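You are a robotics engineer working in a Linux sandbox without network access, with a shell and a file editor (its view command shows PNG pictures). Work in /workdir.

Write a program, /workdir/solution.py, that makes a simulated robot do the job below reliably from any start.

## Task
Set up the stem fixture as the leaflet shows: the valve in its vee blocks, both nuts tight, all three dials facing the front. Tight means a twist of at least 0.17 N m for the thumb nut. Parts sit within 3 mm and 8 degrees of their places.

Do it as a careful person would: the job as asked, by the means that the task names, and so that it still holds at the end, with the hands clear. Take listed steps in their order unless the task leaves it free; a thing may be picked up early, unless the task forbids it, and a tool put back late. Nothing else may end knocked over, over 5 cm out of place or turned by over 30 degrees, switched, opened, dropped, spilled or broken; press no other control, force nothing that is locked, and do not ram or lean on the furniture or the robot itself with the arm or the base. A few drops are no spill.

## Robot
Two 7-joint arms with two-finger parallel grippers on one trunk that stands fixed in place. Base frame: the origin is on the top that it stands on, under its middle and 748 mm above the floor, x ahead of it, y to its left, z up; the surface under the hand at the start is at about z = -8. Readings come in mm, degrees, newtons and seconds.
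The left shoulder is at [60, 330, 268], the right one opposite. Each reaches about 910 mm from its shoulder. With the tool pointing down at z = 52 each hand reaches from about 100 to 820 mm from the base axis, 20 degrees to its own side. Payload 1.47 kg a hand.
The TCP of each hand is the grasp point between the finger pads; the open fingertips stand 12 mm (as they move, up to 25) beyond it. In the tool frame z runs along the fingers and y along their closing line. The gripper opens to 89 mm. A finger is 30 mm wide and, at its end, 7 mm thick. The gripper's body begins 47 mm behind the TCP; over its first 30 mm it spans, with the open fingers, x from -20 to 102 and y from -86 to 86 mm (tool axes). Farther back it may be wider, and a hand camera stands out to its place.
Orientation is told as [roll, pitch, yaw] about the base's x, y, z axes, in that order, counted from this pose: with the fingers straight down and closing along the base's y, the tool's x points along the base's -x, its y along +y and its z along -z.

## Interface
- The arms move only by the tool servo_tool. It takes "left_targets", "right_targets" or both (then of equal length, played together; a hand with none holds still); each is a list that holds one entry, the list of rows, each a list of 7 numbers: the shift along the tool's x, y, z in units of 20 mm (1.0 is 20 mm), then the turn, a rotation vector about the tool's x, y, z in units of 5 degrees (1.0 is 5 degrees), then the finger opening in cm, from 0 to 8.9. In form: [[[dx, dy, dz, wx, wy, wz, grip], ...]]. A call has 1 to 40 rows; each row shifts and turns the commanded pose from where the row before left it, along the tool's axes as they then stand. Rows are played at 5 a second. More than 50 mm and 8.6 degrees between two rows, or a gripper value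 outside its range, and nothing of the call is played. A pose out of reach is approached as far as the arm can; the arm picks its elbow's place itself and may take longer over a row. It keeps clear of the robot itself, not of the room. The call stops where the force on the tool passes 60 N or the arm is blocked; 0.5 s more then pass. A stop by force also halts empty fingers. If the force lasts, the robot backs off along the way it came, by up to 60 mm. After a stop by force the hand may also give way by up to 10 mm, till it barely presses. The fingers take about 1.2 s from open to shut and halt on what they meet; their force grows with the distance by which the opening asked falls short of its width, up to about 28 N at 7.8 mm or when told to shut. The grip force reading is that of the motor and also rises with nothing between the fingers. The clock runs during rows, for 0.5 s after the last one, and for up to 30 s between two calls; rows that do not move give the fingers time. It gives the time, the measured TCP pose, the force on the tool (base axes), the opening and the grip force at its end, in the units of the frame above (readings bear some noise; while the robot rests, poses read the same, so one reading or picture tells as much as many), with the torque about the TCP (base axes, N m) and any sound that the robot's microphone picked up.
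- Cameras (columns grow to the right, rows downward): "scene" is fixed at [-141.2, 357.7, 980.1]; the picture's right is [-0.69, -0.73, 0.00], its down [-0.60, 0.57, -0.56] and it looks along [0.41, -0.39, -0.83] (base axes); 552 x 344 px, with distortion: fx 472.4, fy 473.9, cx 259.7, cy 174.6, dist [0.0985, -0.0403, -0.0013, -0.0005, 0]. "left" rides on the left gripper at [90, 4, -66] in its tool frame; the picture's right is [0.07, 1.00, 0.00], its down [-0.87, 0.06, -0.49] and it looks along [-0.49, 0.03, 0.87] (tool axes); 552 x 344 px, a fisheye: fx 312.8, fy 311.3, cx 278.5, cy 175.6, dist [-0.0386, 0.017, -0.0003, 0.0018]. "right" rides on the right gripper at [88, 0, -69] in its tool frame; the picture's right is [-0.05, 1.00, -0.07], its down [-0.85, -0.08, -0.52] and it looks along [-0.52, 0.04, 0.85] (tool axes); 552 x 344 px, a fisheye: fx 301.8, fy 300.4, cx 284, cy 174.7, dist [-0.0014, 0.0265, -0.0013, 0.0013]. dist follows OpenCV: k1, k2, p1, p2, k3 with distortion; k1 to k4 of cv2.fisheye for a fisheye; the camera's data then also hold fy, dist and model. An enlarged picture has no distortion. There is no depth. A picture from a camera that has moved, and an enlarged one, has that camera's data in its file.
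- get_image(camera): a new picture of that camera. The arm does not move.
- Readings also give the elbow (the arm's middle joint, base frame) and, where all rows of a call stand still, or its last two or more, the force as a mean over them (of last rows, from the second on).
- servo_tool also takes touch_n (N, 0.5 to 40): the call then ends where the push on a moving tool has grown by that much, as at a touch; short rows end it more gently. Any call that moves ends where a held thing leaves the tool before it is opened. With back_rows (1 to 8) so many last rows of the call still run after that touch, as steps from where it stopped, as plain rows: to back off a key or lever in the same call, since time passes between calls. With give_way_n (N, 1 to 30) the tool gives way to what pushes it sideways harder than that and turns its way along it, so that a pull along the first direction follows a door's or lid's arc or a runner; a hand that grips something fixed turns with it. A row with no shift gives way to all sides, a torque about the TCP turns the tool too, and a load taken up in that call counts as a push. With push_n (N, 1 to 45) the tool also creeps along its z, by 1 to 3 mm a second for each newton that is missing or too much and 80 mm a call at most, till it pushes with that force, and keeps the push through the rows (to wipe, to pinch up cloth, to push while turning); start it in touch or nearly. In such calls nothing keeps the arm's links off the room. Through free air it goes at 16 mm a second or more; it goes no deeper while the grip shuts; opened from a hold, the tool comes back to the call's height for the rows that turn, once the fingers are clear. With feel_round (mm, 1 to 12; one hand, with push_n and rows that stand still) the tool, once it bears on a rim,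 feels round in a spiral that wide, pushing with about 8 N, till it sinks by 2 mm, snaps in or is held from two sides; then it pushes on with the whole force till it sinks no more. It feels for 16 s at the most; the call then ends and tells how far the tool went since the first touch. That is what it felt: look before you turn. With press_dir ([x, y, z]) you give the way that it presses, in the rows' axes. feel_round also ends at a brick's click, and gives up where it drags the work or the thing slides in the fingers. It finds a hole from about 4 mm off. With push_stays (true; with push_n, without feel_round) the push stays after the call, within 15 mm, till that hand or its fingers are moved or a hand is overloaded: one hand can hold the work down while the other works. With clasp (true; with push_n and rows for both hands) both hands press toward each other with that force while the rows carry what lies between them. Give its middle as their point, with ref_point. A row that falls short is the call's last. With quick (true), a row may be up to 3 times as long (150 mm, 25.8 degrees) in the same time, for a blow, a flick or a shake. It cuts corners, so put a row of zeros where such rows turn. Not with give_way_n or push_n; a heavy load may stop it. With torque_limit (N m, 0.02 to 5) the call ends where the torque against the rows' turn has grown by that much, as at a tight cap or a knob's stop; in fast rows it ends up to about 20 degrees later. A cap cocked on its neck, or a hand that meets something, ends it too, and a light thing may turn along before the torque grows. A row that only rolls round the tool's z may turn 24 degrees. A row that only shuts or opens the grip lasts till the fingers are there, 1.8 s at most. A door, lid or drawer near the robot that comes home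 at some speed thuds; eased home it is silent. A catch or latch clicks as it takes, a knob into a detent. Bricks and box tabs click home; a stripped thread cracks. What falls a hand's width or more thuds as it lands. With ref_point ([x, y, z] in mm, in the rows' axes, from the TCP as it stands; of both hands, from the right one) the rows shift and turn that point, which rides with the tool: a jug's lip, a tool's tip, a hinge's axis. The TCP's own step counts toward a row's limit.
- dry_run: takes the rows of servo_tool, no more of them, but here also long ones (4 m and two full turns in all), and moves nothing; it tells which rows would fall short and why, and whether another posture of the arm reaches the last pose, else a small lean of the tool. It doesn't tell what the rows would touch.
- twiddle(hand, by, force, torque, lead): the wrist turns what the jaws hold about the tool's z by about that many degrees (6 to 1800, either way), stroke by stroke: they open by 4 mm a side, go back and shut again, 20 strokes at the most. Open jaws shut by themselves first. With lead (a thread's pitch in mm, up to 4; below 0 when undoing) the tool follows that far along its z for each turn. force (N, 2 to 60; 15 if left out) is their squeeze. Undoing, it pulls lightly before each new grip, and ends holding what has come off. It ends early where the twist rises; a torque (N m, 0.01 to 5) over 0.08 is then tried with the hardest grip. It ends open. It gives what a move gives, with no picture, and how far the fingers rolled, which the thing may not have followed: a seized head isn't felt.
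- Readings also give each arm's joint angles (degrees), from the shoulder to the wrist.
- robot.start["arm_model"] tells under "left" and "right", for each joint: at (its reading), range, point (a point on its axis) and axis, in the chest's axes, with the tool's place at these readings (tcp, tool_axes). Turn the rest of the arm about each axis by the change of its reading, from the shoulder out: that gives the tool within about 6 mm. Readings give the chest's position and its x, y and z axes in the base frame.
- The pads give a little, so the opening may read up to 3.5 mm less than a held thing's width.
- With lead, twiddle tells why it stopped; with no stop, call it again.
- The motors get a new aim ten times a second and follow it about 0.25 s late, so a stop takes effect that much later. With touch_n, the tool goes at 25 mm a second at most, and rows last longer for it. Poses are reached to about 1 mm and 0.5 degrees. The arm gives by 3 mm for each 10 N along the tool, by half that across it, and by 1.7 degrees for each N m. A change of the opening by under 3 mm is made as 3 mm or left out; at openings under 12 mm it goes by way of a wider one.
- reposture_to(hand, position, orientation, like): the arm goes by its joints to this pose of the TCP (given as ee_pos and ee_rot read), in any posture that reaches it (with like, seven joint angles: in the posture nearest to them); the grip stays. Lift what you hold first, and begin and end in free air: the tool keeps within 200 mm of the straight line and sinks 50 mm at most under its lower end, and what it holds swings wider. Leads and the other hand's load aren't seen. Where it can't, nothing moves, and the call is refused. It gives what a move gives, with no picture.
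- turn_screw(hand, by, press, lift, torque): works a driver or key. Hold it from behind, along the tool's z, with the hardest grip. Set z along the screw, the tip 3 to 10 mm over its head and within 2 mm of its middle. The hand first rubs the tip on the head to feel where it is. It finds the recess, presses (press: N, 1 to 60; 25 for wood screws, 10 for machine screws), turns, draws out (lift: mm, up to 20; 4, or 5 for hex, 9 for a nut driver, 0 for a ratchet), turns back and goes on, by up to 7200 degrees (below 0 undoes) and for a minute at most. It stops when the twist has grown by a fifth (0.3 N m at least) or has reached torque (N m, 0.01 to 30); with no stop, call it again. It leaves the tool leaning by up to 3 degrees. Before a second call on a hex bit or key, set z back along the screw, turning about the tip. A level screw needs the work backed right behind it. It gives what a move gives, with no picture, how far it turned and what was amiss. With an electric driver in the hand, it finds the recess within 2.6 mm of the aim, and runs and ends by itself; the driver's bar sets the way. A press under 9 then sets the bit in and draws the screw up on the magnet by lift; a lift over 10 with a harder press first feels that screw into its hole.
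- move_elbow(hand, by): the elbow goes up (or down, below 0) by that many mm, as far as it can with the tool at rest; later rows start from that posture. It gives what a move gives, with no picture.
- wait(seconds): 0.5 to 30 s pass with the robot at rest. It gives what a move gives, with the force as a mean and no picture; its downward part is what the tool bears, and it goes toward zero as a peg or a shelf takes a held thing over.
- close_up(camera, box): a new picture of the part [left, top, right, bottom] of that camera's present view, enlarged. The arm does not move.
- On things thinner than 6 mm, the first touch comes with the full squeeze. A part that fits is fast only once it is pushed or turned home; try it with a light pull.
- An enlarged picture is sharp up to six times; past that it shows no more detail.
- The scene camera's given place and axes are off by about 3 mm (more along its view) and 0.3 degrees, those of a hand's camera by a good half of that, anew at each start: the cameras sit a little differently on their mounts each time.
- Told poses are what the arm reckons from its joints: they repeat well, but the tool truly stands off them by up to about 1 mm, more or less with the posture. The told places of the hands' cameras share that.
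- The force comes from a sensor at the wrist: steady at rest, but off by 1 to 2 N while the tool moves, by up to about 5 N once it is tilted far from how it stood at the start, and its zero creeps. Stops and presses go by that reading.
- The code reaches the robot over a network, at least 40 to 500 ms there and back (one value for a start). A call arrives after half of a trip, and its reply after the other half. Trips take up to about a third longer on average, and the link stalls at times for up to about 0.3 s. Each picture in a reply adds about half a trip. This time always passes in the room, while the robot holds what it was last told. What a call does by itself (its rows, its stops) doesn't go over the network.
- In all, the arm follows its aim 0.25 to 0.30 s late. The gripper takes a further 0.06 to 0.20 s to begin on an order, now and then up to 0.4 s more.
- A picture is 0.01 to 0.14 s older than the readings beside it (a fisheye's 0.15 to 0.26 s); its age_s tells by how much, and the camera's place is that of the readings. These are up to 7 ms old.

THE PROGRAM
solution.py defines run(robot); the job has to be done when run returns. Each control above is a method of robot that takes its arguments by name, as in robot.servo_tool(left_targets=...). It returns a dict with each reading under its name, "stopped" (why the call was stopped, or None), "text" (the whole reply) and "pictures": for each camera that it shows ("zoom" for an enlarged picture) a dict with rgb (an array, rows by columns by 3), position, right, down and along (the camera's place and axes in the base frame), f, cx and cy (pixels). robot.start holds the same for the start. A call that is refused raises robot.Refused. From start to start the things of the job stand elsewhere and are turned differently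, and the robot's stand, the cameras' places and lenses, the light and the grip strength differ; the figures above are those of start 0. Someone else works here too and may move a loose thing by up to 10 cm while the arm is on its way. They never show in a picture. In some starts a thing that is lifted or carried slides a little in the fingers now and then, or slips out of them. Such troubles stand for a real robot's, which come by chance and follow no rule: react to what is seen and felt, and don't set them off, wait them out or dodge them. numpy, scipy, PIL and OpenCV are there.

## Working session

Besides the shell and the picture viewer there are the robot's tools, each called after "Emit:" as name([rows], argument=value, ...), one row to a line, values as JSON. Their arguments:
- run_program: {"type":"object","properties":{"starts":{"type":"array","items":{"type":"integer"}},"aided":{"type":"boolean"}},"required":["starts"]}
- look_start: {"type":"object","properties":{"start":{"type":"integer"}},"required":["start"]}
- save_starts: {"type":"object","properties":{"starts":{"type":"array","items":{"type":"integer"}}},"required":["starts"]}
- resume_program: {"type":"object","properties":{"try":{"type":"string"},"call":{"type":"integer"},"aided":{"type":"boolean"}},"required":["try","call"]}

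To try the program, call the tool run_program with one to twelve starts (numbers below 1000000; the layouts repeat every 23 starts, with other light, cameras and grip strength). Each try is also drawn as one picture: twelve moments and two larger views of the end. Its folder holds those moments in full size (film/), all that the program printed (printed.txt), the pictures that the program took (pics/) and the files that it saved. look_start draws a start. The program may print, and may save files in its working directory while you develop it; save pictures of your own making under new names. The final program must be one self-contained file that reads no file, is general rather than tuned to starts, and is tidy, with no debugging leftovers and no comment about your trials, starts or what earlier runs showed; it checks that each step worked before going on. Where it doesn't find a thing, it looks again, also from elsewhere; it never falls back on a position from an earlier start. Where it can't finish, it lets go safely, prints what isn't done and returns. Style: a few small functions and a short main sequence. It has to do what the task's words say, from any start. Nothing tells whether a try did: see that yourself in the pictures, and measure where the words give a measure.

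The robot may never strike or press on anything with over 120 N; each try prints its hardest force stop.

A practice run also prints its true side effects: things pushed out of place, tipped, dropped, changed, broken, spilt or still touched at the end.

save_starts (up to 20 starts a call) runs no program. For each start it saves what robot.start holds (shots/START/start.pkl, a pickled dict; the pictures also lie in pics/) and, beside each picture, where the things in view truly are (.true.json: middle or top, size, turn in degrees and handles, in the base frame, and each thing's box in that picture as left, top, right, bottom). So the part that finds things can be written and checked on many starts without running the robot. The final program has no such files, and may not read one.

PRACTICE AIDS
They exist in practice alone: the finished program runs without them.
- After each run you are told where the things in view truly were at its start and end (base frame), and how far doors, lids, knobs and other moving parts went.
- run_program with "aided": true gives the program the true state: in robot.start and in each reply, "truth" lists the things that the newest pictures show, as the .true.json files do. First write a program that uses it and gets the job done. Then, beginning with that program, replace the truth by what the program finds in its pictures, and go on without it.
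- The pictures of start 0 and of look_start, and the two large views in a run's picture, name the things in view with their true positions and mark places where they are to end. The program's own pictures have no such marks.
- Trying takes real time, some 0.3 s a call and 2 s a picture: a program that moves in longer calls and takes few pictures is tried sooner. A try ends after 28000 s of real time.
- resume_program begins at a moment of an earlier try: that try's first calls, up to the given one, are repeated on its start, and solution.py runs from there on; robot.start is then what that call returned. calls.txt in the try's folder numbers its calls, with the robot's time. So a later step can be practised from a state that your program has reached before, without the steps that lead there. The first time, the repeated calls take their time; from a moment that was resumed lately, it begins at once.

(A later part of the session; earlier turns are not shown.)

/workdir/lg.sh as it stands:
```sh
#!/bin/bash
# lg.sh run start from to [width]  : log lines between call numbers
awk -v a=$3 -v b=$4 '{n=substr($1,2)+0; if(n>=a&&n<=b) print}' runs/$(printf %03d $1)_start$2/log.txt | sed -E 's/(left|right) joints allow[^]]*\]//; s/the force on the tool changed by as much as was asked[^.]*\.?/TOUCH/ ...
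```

```bash
cd /workdir && cat src/e_arm.py src/f_bench.py
```

```text
# ---------------------------------------------------------------- obstacles

class Relief:
    """The height of the highest thing over each spot, also with everything widened by each of the MARGINS."""
    CELL, CORNER, SIZE, MARGINS = 1.5, np.array([-300, -1000]), np.array([960, 1340]), (1, 3, 8)

    def __init__(self, things, floor):
        self.floor, heights = floor, np.full(self.SIZE, floor, np.float32)
        for thing in things:
            for corners, planes in zip(thing.shape.solids, thing.shape.planes):
                self.raise_to(heights, apply(thing.pose, corners), planes @ inv(thing.pose))
        self.maps = [cv2.dilate(heights, cv2.getStructuringElement(cv2.MORPH_ELLIPSE, (2 * m + 1,) * 2))
                     for m in self.MARGINS]

    def raise_to(self, heights, corners, planes):
        cells = np.round((corners[:, :2] - self.CORNER) / self.CELL).astype(np.int32)
        low, high = np.clip([cells.min(0), cells.max(0)], 0, self.SIZE - 1)
        shadow = np.zeros(high - low + 1, np.uint8)
        cv2.fillConvexPoly(shadow, cv2.convexHull(np.int32(cells - low)[:, ::-1].copy()), 1)
        cells, roof = np.argwhere(shadow) + low, planes[planes[:, 2] > .05]
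        top = (-((cells * self.CELL + self.CORNER) @ roof[:, :2].T + roof[:, 3]) / roof[:, 2]).min(1)
        heights[tuple(cells.T)] = np.maximum(heights[tuple(cells.T)], top)

    def headroom(self, poses, points):
        """For each margin and pose: how far the points, carried by that pose, stay above everything."""
        room, points = np.zeros((3, len(poses))), np.float32(np.c_[points, np.ones(len(points))].T)
        for first in range(0, len(poses), 100):
            placed = np.float32(poses[first:first + 100, :3]) @ points
            i, j = (np.int32(placed[:, k] / self.CELL + float(.5 - self.CORNER[k] / self.CELL)).clip(0, self.SIZE[k] - 1)
                    for k in (0, 1))
            cells = i * self.SIZE[1] + j
            room[:, first:first + 100] = [(placed[:, 2] - heights.take(cells)).min(1) for heights in self.maps]
        return room

    def lifted_over(self, poses, points):
        """A row of poses, raised in one hump so that the points pass well over everything."""
        tight, _, wide = self.headroom(poses, points)
        over_floor = (poses[:, 2, :3] @ points.T).min(1) + poses[:, 2, 3] - self.floor
        needed = poses[:, 2, 3] + np.maximum(22 - np.maximum(wide, tight - 90), 68 - over_floor).clip(0)
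        needed = sliding_window_view(np.pad(needed, 3, 'edge'), 7).max(1)
        poses[:, 2, 3] = np.minimum(np.maximum.accumulate(needed), np.maximum.accumulate(needed[::-1])[::-1])
        return poses

    def crowding(self, poses, points):
        """A cost for each pose that grows as the points come near things, and is infinite if they touch."""
        tight, near, wide = self.headroom(poses, points)
        return np.where(tight < 1.2, np.inf, 1.5 * (near < 1.2) + .3 * (wide < 1.2) + .6 * ramp(near, 4, 1.2))


def robot_body(shoulders):
    """The columns of the arms and the mast between them."""
    solids = [lathe([(56, -10), (50, 60)]), box([-90, 80], [-28, 28], [60, 102]),
              np.vstack([ring(20, 100), ring(20, 700, shift(-220, 0, 0))])]
    for x, y, _ in shoulders:
        solids += [lathe([(67, 0), (66, 14)], shift(x, y, 0)), lathe([(50, 0), (52, 330)], shift(x, y, 0))]
    return Thing('robot', Shape([('dark', solid) for solid in solids]), SAME, True)


# ---------------------------------------------------------------- the hands

DOWN, WIDE_OPEN = UPSIDE_DOWN, 88.
UPPER_ARM, FOREARM, WRIST_OFFSET, WRIST = 298., 351., 76., -247 * Z
TUCK = 25  # how far, at least, the elbow of an outstretched arm leans away from a wall
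NEAR_TABLE = box(range(100, 400, 6), range(-380, 381, 6), [0])


class Mishap(Exception):
    """A step did not go as planned."""


def fingertip(opening):
    """How far the fingertips stand beyond the TCP."""
    return np.sqrt(55 ** 2 - (opening / 2 - 9) ** 2) - 30


@lru_cache(64)
def fingers(narrow, wide):
    """The room that the fingers take up between two openings."""
    inner, outer, tip = narrow / 2, wide / 2, max(fingertip(narrow), fingertip(wide))
    knuckle = (inner + 3, tip - 42), (outer + 18, tip - 41), (min(outer + 62, 86), tip - 68), (86, -77), (12, -77)
    solids = [box([-15.5, 15.5], [inner, outer + 7], [tip - 44, tip]),
              box([-8, 8], [inner + 7, outer + 13], [tip - 44, tip - 8]),
              np.array([(x, y, z) for x in (-15, 15) for y, z in knuckle])]
    return Shape([('dark', solid * [1, side, 1]) for solid in solids for side in (-1, 1)])


def between(a, b, step, degrees=7.8):
    """Poses on the straight way from a to b, without a."""
    rotation = rotation_vector(inv(a) @ b)
    count = int(max(distance(a, b) / step, norm(rotation) / degrees)) + 1
    return [moved_to(a @ turn(rotation * t), a[:3, 3] * (1 - t) + b[:3, 3] * t) for t in np.arange(1, count + 1) / count]


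class Hand:
    def __init__(self, robot, side):
        self.robot, self.side, self.outward = robot, side, 1 if side == 'left' else -1
        self.read(robot.start)
        self.opening, self.lens = self.width, robot.start['pictures'][side]
        self.mount = inv(self.pose) @ camera_pose(self.lens)
        self.mount_error, self.table_colour, self.snags, self.obstacles = SAME, None, [], []
        self.berth, self.cramped = self.pose, True
        self.shoulder = np.add(robot.start['chest position'], robot.start['arm_model'][side]['point'][0])
        camera = box([-18, 22], [-22, 22], [-36, 17]) + self.mount[:3, 3]
        self.body = Shape([('dark', np.vstack([box([-22, 22], [-60, 60], [-47]), box([-40, 40], [-62, 62], [-95, -150])])),
                           ('dark', camera), ('dark', np.vstack([camera[::2], box([35], [-12, 12], [-110, -150])])),
                           ('dark', lathe([(48, -150), (52, -290)], sides=12))])

    @property
    def parked(self):
        return distance(self.pose, self.berth) < 10

    def read(self, reply, aim=None):
        """Takes in a reply's readings; aim is the pose that the arm was told to end in, if that is known."""
        self.reply, self.width, self.still = reply, reply[f'{self.side}_grip_width'], False
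        tilt = Rotation.from_euler('xyz', reply[f'{self.side}_ee_rot'], degrees=True).as_rotvec(degrees=True)
        self.aim = self.pose = shift(*reply[f'{self.side}_ee_pos']) @ turn(tilt) @ DOWN
        self.joints = np.array(reply[f'{self.side}_joint angles'])
        self.roll = self.joints[6] * self.outward
        if aim is not None and not reply['stopped'] and distance(aim, self.pose) < 2:
            error = inv(aim) @ self.pose
            self.aim = aim @ nudge(.3 * np.r_[error[:3, 3], rotation_vector(error)])

    def rows(self, poses):
        steps = inv([self.aim, *poses[:-1]]) @ poses
        return np.c_[steps[:, :3, 3] / 20, rotation_vector(steps) / 5, np.full(len(steps), self.opening / 10)].tolist()

    def play(self, poses, **options):
        """Moves through the poses; tells whether it got through."""
        for stage in np.array_split(poses, (len(poses) + 39) // 40):
            self.read(self.robot.servo_tool(**{f'{self.side}_targets': [self.rows(stage)]}, **options), stage[-1])
            if self.reply['stopped'] or ('out of reach' in self.reply['text'] and distance(self.pose, stage[-1]) > 6):
                return False
        return True

    def move(self, pose, step=40., **options):
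        return self.play(between(self.aim, pose, step), **options)

    def rise(self, height, step=25., **options):
        return self.move(shift(0, 0, height) @ self.aim, step, **options)

    def settle(self):
        if not self.still:
            self.read(self.robot.wait(seconds=.5), self.aim)
            self.still = True

    def grip(self, opening):
        self.opening = opening
        self.play([self.aim])

    def reposture(self, like):
        """Takes the posture nearest to these joint angles, with the tool back where it is."""
        place, tilt = self.reply[f'{self.side}_ee_pos'], self.reply[f'{self.side}_ee_rot']
        with suppress(self.robot.Refused):
            self.read(self.robot.reposture_to(hand=self.side, position=place, orientation=tilt, like=list(map(float, like))))

    def mind_elbow(self):
        """Brings the elbow back up if it has sagged; beside a wall, tucks that of an outstretched arm inward."""
        reach = apply(self.pose, WRIST) - self.shoulder
        normal = np.cross(reach, self.reply[f'{self.side}_elbow'] - self.shoulder)
        if self.cramped and self.joints[1] > 35:
            if self.joints[2] > -TUCK:
                self.reposture(self.joints + np.array([.4, 0, -1, 0, 1, 0, 0]) * (self.joints[2] + TUCK + 15))
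        elif angle(normal, np.cross(reach, Z)) > (5 if self.cramped and normal[2] * self.outward > 0 else 32):
            with suppress(self.robot.Refused):
                self.read(self.robot.move_elbow(hand=self.side, by=300), self.aim)

    def reaches(self, poses):
        """Asks the robot whether the arm can follow these poses from where it is."""
        chosen = np.unique(np.linspace(0, len(poses) - 1, 40).round().astype(int))
        try:
            reply = self.robot.dry_run(**{f'{self.side}_targets': [self.rows(np.array(poses)[chosen])]})
        except self.robot.Refused:
            return False
        return 'every row is in reach' in reply['text']

    def skin(self, narrow, wide):
        return np.vstack([fingers(round(narrow), round(wide)).skin, self.body.skin])

    def posture(self, poses):
        """Bearing from the shoulder, lean from straight down and wrist roll (0: camera outward) of tool poses."""
        heading = bearing(poses[:, :3, 3] - 200 * poses[:, :3, 2] - self.shoulder)
        local = Rotation.from_euler('z', -heading, degrees=True).as_matrix() @ poses[:, :3, :3]
        lean = unit(np.cross(-Z, local[:, :, 2])) * angle(-Z, local[:, :, 2])[:, None]
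        return heading, lean, bearing(Rotation.from_rotvec(-lean, degrees=True).apply(local[:, :, 0].copy()))

    def elbow_room(self, poses):
        """For tool poses: how far the arm is stretched, and how far its bowed forearm stays from the obstacles."""
        wrist, ahead = apply_each(poses, WRIST) - self.shoulder, poses[:, :3, 2]
        reach = wrist + WRIST_OFFSET * unit(np.cross(np.cross(wrist, ahead), ahead))
        length, aside = norm(reach, axis=1, keepdims=True), unit(np.cross(Z, wrist))
        along = np.clip((length ** 2 + UPPER_ARM ** 2 - FOREARM ** 2) / (2 * length), -UPPER_ARM, UPPER_ARM)
        up, out = np.cross(unit(reach), aside), self.outward * aside
        tuck = np.radians(TUCK) * self.cramped * ramp(length, 520, 580)
        elbow = unit(reach) * along + unit(up - tuck * out) * np.sqrt(UPPER_ARM ** 2 - along ** 2)
        forearm = [wrist, reach] + [elbow + t * (reach - elbow) + 65 * unit(out + tuck * up) for t in (0, .3, .6)]
        gaps = [thing.shape.outside(apply(inv(thing.pose), self.shoulder + points))
                for thing in self.obstacles for points in forearm]
        return length[:, 0], np.min([np.full(len(poses), 500.), *gaps], 0)

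    def strain(self, poses):
        """A cost for each tool pose that grows toward the arm's limits and near poses that gave trouble."""
        _, lean, roll = self.posture(poses)
        wrist, (stretch, room) = apply_each(poses, WRIST), self.elbow_room(poses)
        tilt, out = norm(lean, axis=1), norm((wrist - self.shoulder)[:, :2], axis=1)
        to_other = norm(([wrist, poses[:, :3, 3]] - self.shoulder * [1, -1, 1])[..., :2], axis=2).min(0)
        cost = (stretch / 1350 + 3 * ramp(stretch, 570, 650) + 3 * ramp(out, 260, 130) + 3 * ramp(to_other, 280, 170)
                + (tilt / 50) ** 2 + .3 * (tilt > 3) + (roll / 200) ** 2 + 2 * ramp(abs(roll) + abs(lean[:, 0]), 140, 200)
                + 3 * ramp(room, 90, 50))
        trouble = sum(2 * np.exp(-(((poses - snag) / [.7, .7, .35, 70]) ** 2).sum((1, 2)))
                      + .8 * np.exp(-(norm(wrist - apply(snag, WRIST), axis=1) / 60) ** 2) for snag in self.snags)
        barred = (stretch > 650) | (stretch < 112) | (out < 120 + 90 * self.cramped) | (tilt > 68) | (room < 50)
        return np.where(barred | (trouble > 10), np.inf, cost + trouble)

    def arc(self, start, roll, goal, bulge):
        """Closely spaced poses that swing round the shoulder from start to goal, farther out by bulge midway."""
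        ends = np.array([start, goal])
        headings, leans, rolls = self.posture(ends)
        rolls[0] += 360 * round((roll - rolls[0]) / 360)
        offsets = ends[:, :3, 3] - self.shoulder
        ends = np.c_[headings, leans, rolls, bearing(offsets), norm(offsets[:, :2], axis=1), offsets[:, 2], [0, np.pi]]
        count = int(max(distance(start, goal) / 30, norm(np.diff(leans, axis=0)) / 5, np.ptp(headings + rolls) / 6.5)) + 1
        return np.array([shift(*self.shoulder + apply(turn(v[5] * Z), [v[6] + bulge * np.sin(v[8]), 0, v[7]]))
                         @ turn(v[0] * Z) @ turn(v[1:4]) @ turn((v[4] + 180) * Z) @ DOWN
                         for v in np.linspace(*ends, 3 * count + 1)])

    def route(self, start, roll, goal, relief, skin):
        """Poses that lead from above start to above goal over everything, with room for the elbow, or None."""
        found = []
        for bulge in (0, 50, 100, 150) if self.cramped else (0,):
            poses = relief.lifted_over(self.arc(start, roll, goal, bulge), skin)[::3]
            if poses[:, 2, 3].max() < max(560, start[2, 3], goal[2, 3]) + 1:
                stretch, room = self.elbow_room(poses)
                overstretched = stretch.max() > max(570, stretch[0], stretch[-1]) + 10
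                found.append((min(room.min(), 90) - bulge * (.05 + overstretched), list(poses)))
        return best_of(found)[1]

    def follow(self, poses):
        """Moves along the poses, and backs off if the arm runs into something."""
        steps = [self.aim] + [pose for a, b in zip([self.aim] + poses, poses) for pose in between(a, b, 46)]
        if not self.play(steps[1:]):
            trouble = self.reply['stopped'] or 'the arm fell short'
            if 'blocked' in trouble:
                self.snags.append(self.pose)
                self.move(steps[max(0, np.argmin([distance(step, self.pose) for step in steps]) - 2)])
            raise Mishap(trouble)

    def picture(self, point, radius):
        """An enlarged picture of the ball about a point, in multiples of the table's colour, without the fingers."""
        local = apply(inv(self.pose @ self.mount), point)
        middle = [self.lens['cx'], self.lens['cy']] + unit(local[:2]) * np.radians(angle(local, Z)) * self.lens['f']
        half, size = max(22, self.lens['f'] * np.arctan(radius / norm(local))), np.array(self.lens['rgb'].shape[1::-1])
        window = np.r_[np.clip(middle - half, 0, size - 40), np.clip(middle + half, 40, size)]
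        shot = self.robot.close_up(camera=self.side, box=window.astype(int).tolist())['pictures']['zoom']
        view = View(None, camera_pose(shot) @ self.mount_error, shot['f'], (shot['cx'], shot['cy']), side=self.side)
        tool = camera_pose(shot) @ inv(self.mount)
        apart = round(self.width) + 9 * (self.opening == 0)
        own = fingers(apart, apart).solids + self.body.solids[:1]
        free = covered(view, [apply(tool, solid) for solid in own], shot['rgb'].shape[:2], 3) == 0
        if self.table_colour is None:
            self.table_colour = commonest_colour(sample(shot['rgb'], view.project(NEAR_TABLE)))
        view.image = np.dstack([shot['rgb'] / self.table_colour, free]).astype(np.float32)
        return view


def camera_pose(shot):
    axes = Rotation.from_matrix(np.c_[shot['right'], shot['down'], shot['along']])
    return shift(*shot['position']) @ turn(axes.as_rotvec(degrees=True))


def commonest_colour(colours):
    logs = np.log(colours[colours.min(1) > 30] + 1.)
    hues = logs[:, [0, 2]] - logs[:, [1]]
    alike = norm(hues - hues[::60, None], axis=2) < .06
    return np.exp(np.median(logs[alike[alike.sum(1).argmax()]], 0))


# ---------------------------------------------------------------- the bench: what is known of it, and getting about

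SIGHT_LINES = np.array([Z] + [apply(spin @ turn(lean * Y), Z) for lean in (16, 32, 48) for spin in spins(10)])
BERTHS = [(swung, 290, 60) for swung in (70, 55)] + [(swung, 230, 340) for swung in (40, 20, 0, -15, -30)]


class Bench:
    def __init__(self, robot):
        self.hands = [Hand(robot, side) for side in ('left', 'right')]
        self.things = [robot_body([hand.shoulder for hand in self.hands])]
        self.things += [Thing('foot', shape_of('foot', 1.), shift(*hand.shoulder[:2], 0), True) for hand in self.hands]
        self.floor, self.scale, self.lost, self.false_finds = -8., 1., [], []
        self.random = np.random.default_rng(0)

    def named(self, *names):
        return [thing for thing in self.things if thing.name in names]

    def loose(self, *names):
        return [thing for thing in self.named(*names or COUNTS) if not thing.fixed]

    def lacks(self, name):
        return len(self.named(name)) < COUNTS[name]

    @property
    def plate(self):
        return self.named('plate')[0]

    def forget(self, part):
        self.things.remove(part)
        self.lost.append(part)

    def doubt(self, name, pose):
        """How much speaks against a find: all such parts are known, or a like find there has proved false."""
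        false = sum(old.name == name and distance(old.pose, pose) < 15 for old in self.false_finds)
        return .15 * (not self.lacks(name)) + .08 * min(false, 3)

    def relief(self, *without):
        return Relief([thing for thing in self.things if thing not in without], self.floor)

    def limber(self, hand):
        """Sees to a free arm's posture; a wound-up shoulder is turned back where the upper arm is near upright."""
        if abs(hand.joints[2]) > 100:
            upright = shift(*hand.shoulder) @ turn(-35 * hand.outward * Z) @ shift(440, 0, 63) @ turn(180 * Z) @ DOWN
            if way := hand.route(hand.pose, hand.roll, upright, self.relief(), hand.skin(0, WIDE_OPEN)):
                hand.follow(way + [upright])
                hand.reposture([35, 0, 0, 100, 0, 80, 0])
        hand.mind_elbow()

    def travel(self, hand, goal, relief, load=()):
        """Takes a hand over everything to a pose; tells whether the arm could."""
        if not load:
            self.limber(hand)
        hand.opening = 0 if load else WIDE_OPEN
        skin = np.vstack([hand.skin(hand.width, max(hand.width, hand.opening)), *load])
        way = hand.route(hand.pose, hand.roll, goal, relief, skin)
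        if not way or not hand.reaches(way + [goal]):
            hand.snags.append(goal)
            return False
        while hand.cramped and len(way) > 5:
            hand.follow(way[:5])
            hand.mind_elbow()
            del way[:5]
        hand.follow(way + [goal])
        hand.mind_elbow()
        return True

    def share_room(self):
        """Gives each arm a berth to wait in, out at its side or else high up, and the things to keep its links off."""
        wall = self.named('wall')[0]
        for hand, other in zip(self.hands, self.hands[::-1]):
            berths = np.array([shift(*hand.shoulder) @ turn(swung * hand.outward * Z) @ shift(out, 0, up)
                               @ turn(100 * hand.outward * Z) @ DOWN for swung, out, up in BERTHS])
            clear = self.relief().headroom(berths, lathe([(100, -30), (170, 0)]))[0] > 0
            hand.berth = berths[clear.argmax() if clear.any() else -1]
            hand.cramped = wall.shape.outside(apply(inv(wall.pose), [hand.shoulder]))[0] < 400
            other.obstacles = self.named('wall', 'leaflet') + [Thing('hand', shape_of('hand', 1.), hand.berth),
                                                               Thing('work', shape_of('work', 1.), self.plate.pose)]

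    def park(self, hand):
        if not hand.parked and not self.travel(hand, hand.berth, self.relief()):
            raise Mishap(f'the {hand.side} arm cannot get out of the way')

    def make_room(self, hand):
        self.park(self.hands[hand is self.hands[0]])

    def screened(self, point, others):
        """For each other point: whether a fixed thing stands between it and this point."""
        return np.any([hidden(thing, others, point) for thing in self.things
                       if thing.fixed and thing.shape.outside(apply(inv(thing.pose), [point]))[0] > 2], 0)

    def picture(self, hand, point, radius):
        hand.settle()
        view = hand.picture(point, radius)
        view.screens = self.named('robot', 'leaflet')
        return view

    def aim(self, point, away, direction=Z, hands=None):
        """Brings a camera to look at a point from about that direction; gives the hand that carries it."""
        lines = apply(swing(Z, direction), SIGHT_LINES)
        lines = list(lines[~self.screened(point, point + away * lines)])
        relief, options = self.relief(), {}
        for hand in hands or self.hands:
            held = spins(18) @ DOWN @ turn(20 * Y) @ shift(*-hand.mount[:3, 3])
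            poses = np.vstack([shift(*point + away * line) @ swing(Z, line) @ held for line in lines or [Z]])
            costs = ((angle(apply_each(poses, hand.mount[:3, 3]) - point, direction) / 28) ** 2 + .5 * hand.parked
                     + abs(hand.posture(poses)[2] - hand.roll) / 300)
            clear = relief.headroom(poses, 1.25 * hand.skin(88, 88)[::3])[2] > 25
            options[hand] = poses, np.where(clear, costs, np.inf)
        for _ in range(8):
            totals = {hand: costs + hand.strain(poses) for hand, (poses, costs) in options.items()}
            hand = min(totals, key=lambda h: totals[h].min())
            if np.isfinite(totals[hand].min()):
                self.make_room(hand)
                if self.travel(hand, options[hand][0][totals[hand].argmin()], relief):
                    return hand
        raise Mishap('no camera can be brought to look there')

    def look(self, point, radius, away, direction=Z, hands=None):
        return self.picture(self.aim(point, away, direction, hands), point, radius)
```

```bash
cd /workdir && cat src/h_plan.py src/j_job.py
```

```text
# ---------------------------------------------------------------- choosing a hand and a grip

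PLAY = 9.  # how much wider than a part the fingers open


@dataclass
class Plan:
    """A hand takes a part of that width at the tool pose pick and lets it go at place."""
    cost: float = np.inf
    part: Thing = None
    hand: Hand = None
    width: float = 0.
    pick: np.ndarray = None
    place: np.ndarray = None

    @property
    def goal(self):
        return self.place @ inv(self.pick) @ self.part.pose


@lru_cache
def grips(name, scale):
    """For each way to grip a part: its width, tool poses in the part's frame and their costs."""
    ways, corners = [], shape_of(name, scale).corners
    options = box(np.arange(0, 360, 7.5), [-10, -5, 0, 5, 10], [-7, -3, 0, 2.5, 5, 8, 12])
    for frame, width, across, along, cost in GRIPS[name]:
        frame, tip = moved_to(frame, frame[:3, 3] * scale), fingertip(width * scale)
        tools = np.array([frame @ turn(pitch * Y) @ DOWN @ shift(off, 0, depth - tip) for pitch, off, depth in options])
        patch = apply(frame, box(np.linspace(-across, across, 7), [0], np.linspace(-along, along, 7)) * scale)
        inside = np.array([apply_each(inv(tools), point) for point in patch])
        held = ramp(np.minimum(15.5 - abs(inside[..., 0]), tip - inside[..., 2]), 0, 4).mean(0)
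        proud = corners[abs(apply(inv(frame), corners)[:, 1]) > width * scale / 2 + .5][::4]
        for corner in proud:
            spot = apply_each(inv(tools), corner)
            held[(abs(spot[:, 0]) < 17) & (spot[:, 2] < tip + 1.5)] = 0
        costs = cost + 2.5 * ramp(held, .7, .1) ** 2 + (options[:, 1] / 18) ** 2 + options[:, 2] / 200
        ways.append((width * scale, tools[held > .17], costs[held > .17]))
    return ways


def plan_move(bench, part, goals, goal_costs):
    """The cheapest way to take a part to one of the goals in one go."""
    relief, best = bench.relief(part), Plan()
    starts = part.pose @ symmetries(part.name)
    for lean, (width, tools, costs) in product((5, 68), grips(part.name, bench.scale)):
        picks, places = starts[:, None] @ tools, goals[:, None] @ tools
        steep = [poses[..., 2, 2] < -np.cos(np.radians(lean)) for poses in (picks, places)]
        usable = steep[0].any(0) & steep[1].any(0) & (costs + .5 + (lean > 5) < best.cost)
        if not usable.any():
            continue
        pick_costs, place_costs = (handling_costs(bench, relief, poses, chosen & usable, width)
                                   for poses, chosen in zip((picks, places), steep))
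        place_costs += np.reshape(goal_costs, (-1, 1))
        for hand, own in zip(bench.hands, pick_costs):
            eyes = apply_each(picks[np.isfinite(own)], hand.mount[:3, 3]) + 70 * Z
            own[np.isfinite(own)] += 3 * bench.screened(part.middle, eyes)
        totals = costs + pick_costs.min(1) + place_costs.min(1) + [[.15 * hand.parked] for hand in bench.hands]
        h, k = np.unravel_index(totals.argmin(), totals.shape)
        if totals[h, k] < best.cost:
            best = Plan(totals[h, k], part, bench.hands[h], width,
                        picks[pick_costs[h, :, k].argmin(), k], places[place_costs[h, :, k].argmin(), k])
    return best


def handling_costs(bench, relief, poses, chosen, width):
    """For each hand and each of the chosen tool poses: the cost of opening or shutting the fingers there."""
    costs = np.full((2, *chosen.shape), np.inf)
    costs[:, chosen] = [hand.strain(poses[chosen]) for hand in bench.hands]
    chosen = np.isfinite(costs).any(0)
    jaws = fingers(round(width), round(width + PLAY)).skin
    costs[:, chosen] += relief.crowding(poses[chosen], jaws)
    for hand, own in zip(bench.hands, costs):
        chosen = np.isfinite(own)
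        own[chosen] += np.where(relief.headroom(poses[chosen], hand.body.skin[::3])[2] > 4, 0, np.inf)
    return costs


def free_spot(bench, part):
    """A clear spot of the table that both hands reach well, away from where a part lies."""
    spots = box(range(160, 620, 20), range(-500, 501, 20), [bench.floor])
    spots = spots[in_work_area(bench, spots, -50)]
    relief, poses = bench.relief(part), np.array([shift(*spot) for spot in spots])
    costs = sum(ramp(abs(norm((spots - hand.shoulder)[:, :2], axis=1) - 430), 50, 500) for hand in bench.hands)
    for radius, weight in ((10, 9), (30, 9), (50, 3), (70, .6), (100, .2)):
        costs += weight * (relief.headroom(poses, ring(radius, 1))[2] < 0)
    costs += 2 * ramp(bench.plate.shape.outside(apply(inv(bench.plate.pose), spots)), 110, 50)
    return spots[(costs + (norm(spots - part.middle, axis=1) < 60)).argmin()]


def plan_aside(bench, part):
    """The cheapest way to lay a part on a clear spot, if possible in a handier way."""
    spot, rolls = free_spot(bench, part), spins(2) if part.name in ROUND else symmetries(part.name)
    gaps = (0, 4, 14) if part.name in ('nut', 'bush') else (0,)
    choices = list(product(enumerate(RESTS[part.name]), spins(12), rolls, gaps))
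    goals = [laid(part.shape, spin @ rest @ roll, spot + gap * Z) for (_, rest), spin, roll, gap in choices]
    costs = [20 * rank * (part.name not in ('dial', 'valve')) + gap / 2 for (rank, _), _, _, gap in choices]
    return plan_move(bench, part, np.array(goals), costs)


def plan_shove(bench, part):
    """The cheapest way to get a part toward a clear spot with shut fingers.

    They drag it by its top, or push it or just its lower end after a run-up.
    """
    reliefs, plans = [bench.relief()] + 4 * [bench.relief(part)], [Plan()]
    wanted = unit((free_spot(bench, part) - part.middle) * [1, 1, 0])
    tips = np.vstack([shift(0, 0, 3 + lean / 4) @ spins(24) @ turn(lean * Y) @ DOWN @ shift(0, 0, -fingertip(0))
                      for lean in (0, 20, 30, 40, 50)])
    ends = [level_at(bench, apply(part.pose, share * part.shape.corners[:, 2].min() * Z)) for share in (0, .7)]
    touches = [(end, run_up, 1 + 3 * k) for k, end in enumerate(ends) for run_up in (25, 35, 50, 90)]
    if part.name not in ROUND:
        touches.append((np.r_[ends[0][:2], apply(part.pose, part.shape.corners)[:, 2].max() - 6], 0, 0))
    for hand, veer, (spot, run_up, cost) in product(bench.hands, range(-105, 106, 15), touches):
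        way = apply(turn(veer * Z), wanted)
        path = [shift(*spot + gone * way) @ tips for gone in np.linspace(-run_up, max(30, 60 - run_up), 4)]
        blocked = reliefs[1].headroom(np.array([shift(*40 * way + 3 * Z) @ part.pose]), part.shape.skin)[0] < 0
        costs = cost + hand.strain(path[0]) + hand.strain(path[-1]) + abs(veer) / 60 + 6 * blocked
        for relief, poses in zip(reliefs[run_up == 0:], path):
            costs[costs < np.inf] += relief.crowding(poses[costs < np.inf], hand.skin(0, 0))
        plans.append(Plan(costs.min(), part, hand, 0, path[0][costs.argmin()], path[-1][costs.argmin()]))
    return min(plans, key=lambda plan: plan.cost)


def plan_turn(bench, part, goal):
    """The cheapest way to turn a part at its place to a goal, with a grip from straight above."""
    height, width = np.multiply(TURNING_GRIPS[part.name], bench.scale)
    tools = shift(0, 0, height + fingertip(width)) @ spins(24 if part.name in ROUND else 2) @ DOWN
    picks, places, plans = part.pose @ tools, goal @ tools, [Plan()]
    for hand in bench.hands:
        costs = hand.strain(picks) + hand.strain(places) + .15 * hand.parked
        plans.append(Plan(costs.min(), part, hand, width, picks[costs.argmin()], places[costs.argmin()]))
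    return min(plans, key=lambda plan: plan.cost)


def rehearsed(bench, planner, *arguments):
    """The planner's cheapest plan that the robot says the arm can follow."""
    for _ in range(12):
        plan = planner(bench, *arguments)
        if not plan.hand:
            break
        bench.make_room(plan.hand)
        bench.limber(plan.hand)
        hand, relief, way = plan.hand, bench.relief(plan.part), [plan.hand.aim]
        load = apply(inv(plan.pick) @ plan.part.pose, plan.part.shape.corners)
        for goal, roll in ((plan.pick, hand.roll), (plan.place, 0)):
            leg = hand.route(way[-1], roll, goal, relief, load) or []
            way += leg[::len(leg) // 16 + 1] + leg[-1:] + [goal]
            if not leg or not hand.reaches(way):
                hand.snags.append(goal)
                break
        else:
            return plan
    return Plan()


# ---------------------------------------------------------------- the job

# The leaflet's steps: a part, and where its middle belongs along the plate and over the table.
STEPS = ([('vee block', x, PLATE_TOP + 15.8) for x in VEE_PINS] + [('end stop', x, PLATE_TOP + 18.65) for x in STOP_PINS]
         + [('valve', np.mean(STOP_PINS), PLATE_TOP + 27.4)] + [('pillar', x, PLATE_TOP + 24.85) for x in STUDS]
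         + [('bridge', 0, BRIDGE_TOP - 5.7)] + [('nut', x, BRIDGE_TOP + 7.15) for x in STUDS]
         + [('bush', x, BRIDGE_TOP - 1.7) for x in GAUGE_HOLES] + [('dial', x, BRIDGE_TOP + 30.6) for x in GAUGE_HOLES])
RECHECKS = STEPS[-3:-1]  # the dials that a later one may have brushed
THREAD, PITCH, TIGHTENING = 7.2, 1.15, .25  # a nut's way along the thread, its way in one turn, its twist in N m
ATTEMPTS = 30


def seat_of(bench, name, x, z):
    return bench.plate.pose @ shift(x * bench.scale, 0, z * bench.scale) @ turn(-90 * Y * (name == 'valve'))


def lay_aside(bench, part):
    """Lays a part, or else a neighbour that hems it in, on a clear spot; failing that, shoves it."""
    for other in sorted(bench.loose(), key=lambda thing: norm(thing.middle - part.middle))[:3]:
        if norm(other.middle - part.middle) < other.shape.radius + 70:
            views = examine(bench, other)
            plan = rehearsed(bench, plan_aside, other)
            if plan.hand:
                carry(bench, plan, views)
                return confirm(bench, other, [portrait(bench, plan.hand, other)])
    plan = rehearsed(bench, plan_shove, part)
    if plan.hand:
        return shove(bench, plan)
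    bench.forget(part)
    raise Mishap(f'the {part.name} cannot be gripped')


def lies_on_plate(bench, part):
    corners = apply(inv(bench.plate.pose) @ part.pose, part.shape.corners)
    return (abs(corners[:, :2]) < bench.plate.shape.corners.max(0)[:2] - 3).all(1).any()


def will_be_hemmed_in(bench, part):
    """Whether the finished fixture would keep the fingers from a part."""
    later = copy(bench)
    later.things = [thing for thing in bench.things if thing.fixed]
    later.things += [Thing(step[0], shape_of(step[0], bench.scale), seat_of(bench, *step)) for step in STEPS]
    return norm(part.middle - bench.plate.middle) < 230 and not plan_aside(later, part).hand


def check_seat(bench, part, least_views=1):
    """Makes sure, if need be from more sides, that a part sits at its place, and sees which way a dial faces."""
    views, goal, dial = [], part.pose, part.name == 'dial'
    hand = min(bench.hands, key=lambda h: distance(h.pose, goal))
    for side, leeway in ((0, .15), (-.8, .22), (.8, .3)):
        if side or distance(hand.pose, goal) > 130:
            hand = bench.aim(part.middle, 230, unit(Z + side * bench.plate.pose[:3, 1]))
        views.append(portrait(bench, hand, part))
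        score, pose = best_of(refine(part.shape, start, views, (1, 1, 3, 3, 3, 8), known=True)
                              for start in goal @ spins(12 if dial else 1))
        in_place = norm((pose - goal)[:3, 3] * [.7, .7, 1]) < 2.5 + dial and angle(pose[:3, 2], goal[:3, 2]) < 6
        part.fixed = in_place and score > max(.35, USUAL_MATCH[part.name] - leeway)
        if part.fixed and len(views) >= least_views:
            part.pose = goal @ turn(bearing((inv(goal) @ pose)[:, 0]) * Z * dial)
            return
    starts = [shift(0, 0, height) @ goal for height in range(0, 60, 4)] + list(goal @ (spins(12) if dial else [UPSIDE_DOWN]))
    score, part.pose = best_of(track(part.shape, start, views, FREE, 10, True) for start in starts)
    if score < .35:
        bench.forget(part)
    raise Mishap(f'the {part.name} does not sit at its place')


def take_again(bench, part, goal):
    """Grips a part on the fixture so that it can be turned to a goal."""
    plan = rehearsed(bench, plan_turn, part, goal)
    if not plan.hand:
        raise Mishap(f'the {part.name} cannot be gripped')
    hover_over(bench, plan)
    grasp(plan)
    return plan


def screw_down(bench, nut, seat):
    """Turns a nut till it has withstood the tightening twist twice; tells whether it has, down on the bridge."""
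    plan, stalls = take_again(bench, nut, nut.pose), 0
    hand = plan.hand
    for _ in range(8):
        lead = PITCH if hand.pose[2, 3] - plan.pick[2, 3] > seat[2, 3] - nut.pose[2, 3] + 1 else .05
        hand.read(hand.robot.twiddle(hand=hand.side, by=1080, lead=lead, torque=TIGHTENING))
        stalls = stalls + 1 if 'rose to the torque' in hand.reply['text'] else 0
        if stalls == 2:
            break
    let_go(plan)
    nut.pose = seat
    check_seat(bench, nut)
    return stalls == 2


def face_front(bench, dial, seat):
    """Tells whether a dial is seen to stand straight in its bush and face the front, and else turns it that way."""
    if dial.fixed:
        check_seat(bench, dial, 2)
    off = bearing((inv(seat) @ dial.pose)[:, 0])
    if dial.fixed and abs(off) <= 3:
        return True
    plan = take_again(bench, dial, seat @ turn((off - np.clip(off, -120, 120)) * Z))
    plan.hand.move(plan.place)
    let_go(plan)
    dial.pose, dial.fixed = plan.goal, True
    return False


def better_laid_aside(bench, part, goals, costs):
    """Whether a part gets to a goal more easily if it is set down and taken anew on the way."""
    direct = plan_move(bench, part, goals, costs).cost
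    aside = plan_aside(bench, part) if direct > 5 else Plan()
    return aside.hand and aside.cost + plan_move(bench, Thing(part.name, part.shape, aside.goal), goals, costs).cost < direct - 1


def bring(bench, name, seat):
    """One move toward having a part of that name at its seat; gives the part once it is there."""
    find_again(bench, name)
    strays = [part for part in bench.loose()
              if lies_on_plate(bench, part) or (name == 'bridge' and will_be_hemmed_in(bench, part))]
    if strays and [part.name for part in strays] != [name]:
        return lay_aside(bench, max(strays, key=lambda part: part.middle[2]))
    if not bench.loose(name):
        raise Mishap(f'no {name} is to be found')
    goals = seat @ (spins(24) if name == 'dial' else symmetries(name))
    costs = (name == 'dial') * 2 * np.sqrt(angle(goals[:, :3, 0], seat[:3, 0]) / 180)
    part = min(strays or bench.loose(name), key=lambda p: plan_move(bench, p, goals, costs).cost)
    if better_laid_aside(bench, part, goals, costs):
        return lay_aside(bench, part)
    views = examine(bench, part)
    plan = rehearsed(bench, plan_move, part, goals, costs)
    if not plan.hand:
        return lay_aside(bench, part)
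    carry(bench, plan, views, bench.named('bridge')[0] if name in ('bush', 'dial') else bench.plate)
    check_seat(bench, part)
    return part


def set_dial(bench, seat):
    """One move toward having a dial in a bush and facing the front; tells whether it does."""
    for dial in bench.named('dial'):
        if distance(dial.pose, seat) < 7:
            return face_front(bench, dial, seat)
    bring(bench, 'dial', seat)
    return False


def persist(step, *arguments):
    """Repeats a step till it gives a result, also after mishaps."""
    trouble = 'it does not come right'
    for _ in range(ATTEMPTS):
        try:
            if result := step(*arguments):
                return result
        except Mishap as mishap:
            trouble = str(mishap)
    raise Mishap(trouble)


def fit(bench, name, x, z):
    """Does one of the leaflet's steps."""
    seat = seat_of(bench, name, x, z)
    if name == 'dial':
        persist(set_dial, bench, seat)
    elif name == 'nut':
        persist(screw_down, bench, persist(bring, bench, name, seat @ shift(0, 0, THREAD)), seat)
    else:
        persist(bring, bench, name, seat)


def survey(bench):
    views = find_plate(bench)
    find_leaflet(bench, views)
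    measure_plate(bench)
    find_tray(bench, views)
    search(bench, COUNTS, bench.plate.middle)
    settle_heights(bench)


def run(robot):
    bench, to_do = Bench(robot), STEPS + RECHECKS
    try:
        survey(bench)
        while to_do:
            fit(bench, *to_do[0])
            to_do.pop(0)
    except Mishap as mishap:
        print(f'Not done: {", ".join(name for name, _, _ in dict.fromkeys(to_do))} ({mishap}).')
    for hand in bench.hands:
        with suppress(Mishap):
            bench.park(hand)
```

```bash
cd /workdir && cat src/i_carry.py
```

```text
# ---------------------------------------------------------------- taking and carrying

def above(pose, relief, skin, clearance, least):
    """The pose raised by at least `least`, and so far that the skin clears everything."""
    return shift(0, 0, max(least, clearance - relief.headroom(np.array([pose]), skin)[1, 0])) @ pose


def withdrawn(pose, height):
    """A tool pose raised in such a way that open fingers slide off what is between them."""
    way = Z - pose[:3, 1] * pose[2, 1]
    return shift(*way / way[2] * height) @ pose


def among(bench, view, subject):
    """The view with everything near its subject as what may hide that."""
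    view.screens = [thing for thing in bench.things if thing is not subject and thing.name != 'wall'
                    and norm(thing.middle - subject.middle) < thing.shape.radius + subject.shape.radius + 50]
    return view


def portrait(bench, hand, part):
    return among(bench, bench.picture(hand, part.middle, part.shape.radius + 25), part)


def relocate(bench, part, views):
    """Brings a part's pose up to date, also if it lies another way up; tells whether the views show it."""
    score, pose = best_of(track(part.shape, start, views, freedom(part.name, start), 10, part.name == 'valve')
                          for start in look_alikes(part.name, part.pose))
    found = [(score + .06 + .05 * (freedom(part.name, pose) == ON_LEVEL), score, pose)]
    for view, handy in product(views[-2:], (True, False)) if part.name in SMALL and score < SURE else ():
        _, guess = find_small(part.name, part.shape, level_at(bench, part.middle), view.without(view.screens, 1), handy)
        if guess is not None:
            score, pose = refine(part.shape, guess, views, freedom(part.name, guess))
            found.append((score + .05 * (freedom(part.name, pose) == ON_LEVEL), score, pose))
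    _, score, pose = best_of(found)
    if score < .35:
        return False
    part.pose = pose
    if part.name in PLAIN_TOPS and freedom(part.name, pose) == ON_LEVEL:
        part.pose = way_up(part.shape, pose, views[-1], np.multiply(PLAIN_TOPS[part.name], bench.scale))
    if part.name == 'dial' and abs(pose[2, 1]) > .97:
        flat = laid(part.shape, swing(pose[:3, 1], pose[2, 1] * Z) @ pose, level_at(bench, part.middle))
        _, part.pose = best_of([(.7 * score, pose), track(part.shape, flat, views, ON_LEVEL, 10)])
    return True


def confirm(bench, part, views):
    """Finds a part in the views or else by a look from above; forgets it if it is gone."""
    if not (relocate(bench, part, views) or relocate(bench, part, [portrait(bench, bench.aim(part.middle, 260), part)])):
        bench.forget(part)
        bench.false_finds.append(part)
        raise Mishap(f'the {part.name} is not where it was')


def examine(bench, part):
    """Close looks from two sides at a part that does not stand on a face; gives the pictures."""
    if freedom(part.name, part.pose) != FREE:
        return []
    across = .35 * unit(np.cross(Z, part.pose[:3, 2] + .2 * part.pose[:3, 0]))
    views = [portrait(bench, bench.aim(part.middle, 220, unit(Z + side)), part) for side in (across, -across)]
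    confirm(bench, part, views)
    return views


def hover_over(bench, plan):
    hand, relief = plan.hand, bench.relief()
    bench.make_room(hand)
    if not bench.travel(hand, above(plan.pick, relief, hand.skin(plan.width, WIDE_OPEN), 20, 50), relief):
        hand.snags.append(plan.pick)
        raise Mishap(f'the {plan.part.name} is out of reach')


def last_look(bench, plan, views):
    """Brings the hand over a part and corrects the plan by where that now lies."""
    hand, part, before = plan.hand, plan.part, plan.part.pose
    hover_over(bench, plan)
    hover = hand.pose
    confirm(bench, part, [*views, portrait(bench, hand, part)])
    if distance(hand.pose, hover) > 3:
        hover_over(bench, plan)
    part.pose = min(part.pose @ symmetries(part.name), key=lambda pose: norm(pose - before))
    if distance(before, part.pose) > 8 or norm(rotation_vector(inv(before) @ part.pose)) > 20:
        raise Mishap(f'the {part.name} has moved')
    if part.name in ROUND:
        part.pose = moved_to(swing(before[:3, 2], part.pose[:3, 2]) @ before, part.pose[:3, 3])
    plan.pick = part.pose @ inv(before) @ plan.pick


def holds(plan):
    return -3.5 < plan.hand.width - plan.width < 2.8


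def grasp(plan):
    """Lowers the fingers round a part and shuts them."""
    hand, pick = plan.hand, plan.pick
    hand.grip(plan.width + PLAY)
    hand.follow([withdrawn(pick, hand.pose[2, 3] - pick[2, 3] - 5)])
    if hand.move(pick, 4, touch_n=4) or distance(hand.pose, pick) < 2.5:
        hand.grip(0)
        if holds(plan):
            return
    hand.snags.append(pick)
    let_go(plan)
    raise Mishap(f'the fingers did not get hold of the {plan.part.name}')


def let_go(plan):
    hand = plan.hand
    hand.grip(plan.width + PLAY)
    clear = withdrawn(hand.aim, 55)
    if not hand.move(clear, 12):
        hand.mind_elbow()
        hand.move(clear, 12)
    hand.grip(WIDE_OPEN)


def slid_along(bridge, view):
    """How far a view shows the bridge to have slid along itself."""
    found = [refine(bridge.shape, bridge.pose @ shift(x, 0, 0), [view], (5, .6, 1.5, 1, 4, 1), bridge.pose, True)
             for x in range(-96, 97, 8)]
    _, pose = best_of((score - .05 * (distance(pose, bridge.pose) > 8), pose) for score, pose in found)
    return (inv(bridge.pose) @ pose)[0, 3] * (distance(pose, bridge.pose) > 8)


def in_hand(bench, plan, view, held):
    """How the part now sits in the fingers, as its pose in the tool's frame, and whether that could be seen.

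    One picture tells depth poorly, so little of a shift along the line of sight is believed.
    """
    hand, part = plan.hand, plan.part
    part.pose = hand.pose @ held
    view = among(bench, view, part)
    if part.name == 'bridge':
        held = held @ shift(slid_along(part, view), 0, 0)
    before = hand.pose @ held
    score, pose = refine(part.shape, before, [view], (1.5, .6, 1.5, 1, .5, 1), hand.pose, True)
    found = [(score - .02 * distance(pose, before), score, pose)]
    for pitch, x, z in product((0, -14, 14), (0, -4, 4), (0, 5)):
        if best_of(found)[0] < GOOD:
            slid = shift(x, 0, z + 12) @ turn(pitch * Y) @ shift(0, 0, -12)
            score, pose = refine(part.shape, hand.pose @ slid @ held, [view], (3, .6, 3, 1, 6, 1), hand.pose, True)
            change = .02 * min(distance(pose, before), 6) + .02 * min(angle(pose[:3, 2], before[:3, 2]), 5)
            found.append((score - change, score, pose))
    _, score, pose = best_of(found)
    if score < .25:
        return held, False
    pinch = apply(hand.pose, 12 * Z)
    sight, moved = pinch - view.eye, apply(pose @ inv(before), pinch) - pinch
    level_sight = sight * [1, 1, .4]
    part.pose = shift(*-.8 * sight * (moved @ level_sight) / (sight @ level_sight)) @ pose
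    return inv(hand.pose) @ part.pose, True


def drift_of(bench, base, view):
    """The small move that takes a fixed thing from where it is thought to be to where the view shows it."""
    step = adjust(base.shape, lambda x, _: base.pose @ nudge(x), (1, 1, .3, .01, .01, .4), [among(bench, view, base)],
                  (7, 5, 3, 2))
    return base.pose @ nudge(step) @ inv(base.pose)


def lower(hand, place):
    """Lowers what the hand holds till it bears; gives the height by which it stays short."""
    hand.move(moved_to(place, np.r_[place[:2, 3], hand.aim[2, 3]]), 8)
    hand.move(shift(0, 0, -4) @ place, 2.5, touch_n=3.5)
    return hand.pose[2, 3] - place[2, 3]


def feel_for_bush(hand, goal, held):
    """Lowers a dial till its tip is in the bush; gives its pose in the tool's frame, whose pitch is hard to see."""
    for pitch in (0, 4, -4, 8, -8):
        pitched = moved_to(turn(pitch * Y) @ held, held[:3, 3])
        if (short := lower(hand, goal @ inv(pitched))) < 27:
            return pitched
        hand.rise(max(48 - short, 5), 10)
    raise Mishap('the dial does not find its bush')


def work_home(plan, held, place):
    """Eases a part that has caught down to its place, by twisting and feeling round; tells whether it got there."""
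    hand, name = plan.hand, plan.part.name
    twists = np.array([1, 2, 3, 2, 1, 0, -1, -2, -3, -2, -1, 0] * 2) * (2.5 if name == 'dial' else 6)
    for twisting in (False,) if name in ('vee block', 'valve', 'bridge') else (True, True, False, True):
        if holds(plan) and hand.pose[2, 3] > place[2, 3] + 1.5 and norm((hand.pose - place)[:2, 3]) < 4.5:
            axis, down = shift(*(hand.aim @ held)[:3, 3]), (-hand.pose[2, :3]).tolist()
            if twisting:
                hand.play([axis @ turn(twist * Z) @ inv(axis) @ hand.aim for twist in twists], push_n=7, press_dir=down)
            else:
                hand.play([hand.aim] * 3, push_n=10, feel_round=3, press_dir=down)
    return -2.5 < hand.pose[2, 3] - place[2, 3] < 3 and norm((hand.pose - place)[:2, 3]) < 4.5


def deliver(bench, plan, goal, held, base):
    """Carries a held part over its goal, looks at both, and lowers it."""
    hand, part, relief = plan.hand, plan.part, bench.relief(plan.part)
    load = apply(held, part.shape.skin)
    hover = above(goal @ inv(held), relief, np.vstack([load, hand.skin(plan.width, plan.width)]), 16, 20)
    hand.follow(between(hand.aim, shift(0, 0, 20) @ hand.aim, 8))
    if not bench.travel(hand, hover, relief, [load]):
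        raise Mishap('the place is out of reach')
    for _ in range(1 if part.name == 'dial' else 3):
        middle = apply(hand.pose @ held, part.shape.middle)
        view = bench.picture(hand, (2 * middle + goal[:3, 3]) / 3, max(70, part.shape.radius + 20))
        if not holds(plan):
            raise Mishap(f'the {part.name} has slipped out')
        held, seen = in_hand(bench, plan, view, held)
        if base and not seen:
            raise Mishap(f'the {part.name} cannot be made out in the fingers')
        target = drift_of(bench, base, view) @ goal if base else goal
        if base and part.name == 'dial':
            held = feel_for_bush(hand, target, held)
        else:
            lower(hand, target @ inv(held))
        if not base or work_home(plan, held, target @ inv(held)) or not holds(plan):
            return
        hand.rise(hover[2, 3] - hand.pose[2, 3], 10)
    raise Mishap(f'the {part.name} does not go home')


def carry(bench, plan, views, base=None):
    """Takes a part to the plan's goal and lets it go there; else puts it back or notes its loss."""
    hand, part, goal = plan.hand, plan.part, plan.goal
    last_look(bench, plan, views)
    grasp(plan)
    held = inv(hand.pose) @ part.pose
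    try:
        deliver(bench, plan, goal, held, base)
    except Mishap:
        hand.grip(0)
        if hand.width > 2 or norm((hand.pose @ held - goal)[:2, 3]) > 15:
            put_back(bench, plan, held)
            bench.forget(part)
            raise
    let_go(plan)
    part.pose = goal


def shove(bench, plan):
    """Pushes or drags a part along with shut fingers; it then has to be found anew."""
    hand = plan.hand
    hover_over(bench, plan)
    hand.grip(0)
    if hand.move(plan.pick, 3, touch_n=3.5):
        hand.move(plan.place, 4, touch_n=10)
    elif distance(hand.pose, plan.pick) < 7:
        hand.move(plan.place @ inv(plan.pick) @ hand.aim, 3, push_n=4, press_dir=(-hand.pose[2, :3]).tolist())
    hand.rise(60)
    hand.snags.append(plan.pick)
    plan.part.pose = plan.goal
    bench.forget(plan.part)


def put_back(bench, plan, held):
    """Sets a part that is still held down where it was taken or, failing that, on what is under it."""
    hand = plan.hand
    if hand.width > 2:
        hand.snags.append(plan.place)
        with suppress(Mishap):
            bench.travel(hand, shift(0, 0, 40) @ plan.pick, bench.relief(plan.part), [apply(held, plan.part.shape.skin)])
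    if hand.width > 2:
        hand.rise(plan.pick[2, 3] - hand.pose[2, 3] - 2, 3, touch_n=3)
        let_go(plan)
    plan.part.pose = hand.pose @ held
```

```bash
cd /workdir && ls runs | grep -E "start(22|45|68)$" && for d in runs/*_start22 runs/*_start45; do echo $d; grep -E "STEP (5|6) " -A1 $d/log.txt | grep -E "plan_move" | cut -c1-260; done
```

```text
018_start22
019_start22
024_start45
027_start68
runs/018_start22
[378 t701 c107] plan_move [ pillar(394.6 -224.8 18.0|x0 z0/175) <(48, 4, 4)> <(48,)>] -> [2.25 pillar(394.6 -224.8 18.0|x0 z0/175) right 18.46 (400.4 -219.0 32.2|x45 z172/45) (307.5 -59.6 51.2|x123 z173/123)] cpu 1.2
runs/019_start22
[331 t592 c73] plan_move [ pillar(394.0 -225.8 18.0|x0 z0/-132) <(48, 4, 4)> <(48,)>] -> [3.19 pillar(394.0 -225.8 18.0|x0 z0/-132) right 18.44 (394.0 -225.8 40.5|x15 z180/48) (311.9 -66.6 59.5|x93 z180/-92)] cpu 1.2
runs/024_start45
[283 t469 c58] plan_move [ pillar(395.0 -226.2 17.9|x-0 z0/-103) <(48, 4, 4)> <(48,)>] -> [2.09 pillar(395.0 -226.2 17.9|x-0 z0/-103) right 18.44 (387.7 -226.1 39.0|x-0 z173/180) (308.6 -60.6 58.1|x-57 z173/123)] cpu 1.6
[305 t510 c64] plan_move [ pillar(64.9 -41.8 17.9|x1 z0/-41) <(48, 4, 4)> <(48,)>] -> [6.59 pillar(64.9 -41.8 17.9|x1 z0/-41) right 18.44 (65.3 -57.3 37.0|x-89 z165/91) (337.0 -280.3 56.1|x-12 z165/168)] cpu 1.5
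```

```bash
cd /workdir && grep -E "^\[(410|411|414|415|419|420|432|433|452) " runs/027_start68/log.txt | grep dry | cut -c1-420; J=1 ./lg.sh 27 68 434 444 400 | grep -E " \. |dry"
```

```text
[410 t714 c79]   dry left hand would fall short: row 16 (row 16: the arm would meet the robot's body; short by 20.0 mm and 0.0 degrees; no clear posture reaches the last pose from here; it does with the tool turned by [0.0, 29.0, 8.0] degrees about the base axes)
[411 t714 c80]   dry right hand would fall short: row 14 (row 14: the arm would meet the robot's body; short by 22.0 mm and 0.0 degrees; no clear posture reaches the last pose from here; it does with the tool turned by [0.0, 29.0, 8.0] degrees about the base axes)
[414 t714 c84]   dry right hand would fall short: row 14 (row 14: the arm would meet the robot's body; short by 20.0 mm and 0.0 degrees; another posture of the arm reaches the last pose)
[415 t714 c85]   dry left hand would fall short: row 14, 15, 16 (row 14: the arm would meet the other arm; short by 11.0 mm and 1.0 degrees; no clear posture reaches the last pose from here; it does with the tool turned by [0.0, 13.0, 7.0] degrees about the base axes)
[419 t714 c90]   dry right hand would fall short: row 14 (row 14: joint 4, 7 at its end (1 is at the shoulder); short by 85.0 mm and 0.0 degrees; another posture of the arm reaches the last pose)
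[420 t714 c91]   dry left hand would fall short: row 15, 16 (row 15: the arm would meet the other arm; short by 36.0 mm and 3.0 degrees; another posture of the arm reaches the last pose)
[432 t752 c102]   dry right hand would fall short: row 14 (row 14: joint 4, 7 at its end (1 is at the shoulder); short by 76.0 mm and 0.0 degrees; another posture of the arm reaches the last pose)
[433 t752 c103]   dry left hand would fall short: row 15, 16 (row 15: the arm would meet the other arm; short by 31.0 mm and 7.0 degrees; another posture of the arm reaches the last pose)
[452 t786 c115]   dry right hand would fall short: row 14 (row 14: the arm would meet the robot's body; short by 110.0 mm and 0.0 degrees; no clear posture reaches the last pose from here)
[437] . r 22 [69.1 -58.7 140.1] [0 22 -75] F [-0.7 -0.2 -0.3] w 88.0 J [65 -58 27 178 47 44 -52] 
[440] . r 1 [70. -59.2 140. ] [0 22 -75] F [-0.5 -0.1 -0.3] w 27.9 J [64 -58 27 178 47 44 -52] 
[441] . r 1 [69.8 -58.6 134.7] [0 22 -75] F [-0.6 -0.3 -0.3] w 27.9 J [65 -57 27 178 48 43 -53] 
[442] . r 26 {'touch_n': 4} [69.8 -58.7 133.7] [0 22 -75] F [-0.4 -0.3 -0.2] w 27.9 J [65 -57 27 179 48 42 -53] right hand out of reach, approached as far as the arm can: row 2 (row 2: the arm would meet the robot's body; short by 4.0 mm and 0.0 degrees)
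[443] . r 1 [69.8 -58.6 133.8] [0 22 -75] F [-0.5 -0.3 -0.3] w 27.9 J [65 -57 27 179 48 42 -53] 
[444] . r 5 [68.9 -58.1 188.8] [0 23 -75] F [-0.5 -0.3 -0.4] w 27.9 J [61 -65 23 172 40 56 -49] 
```

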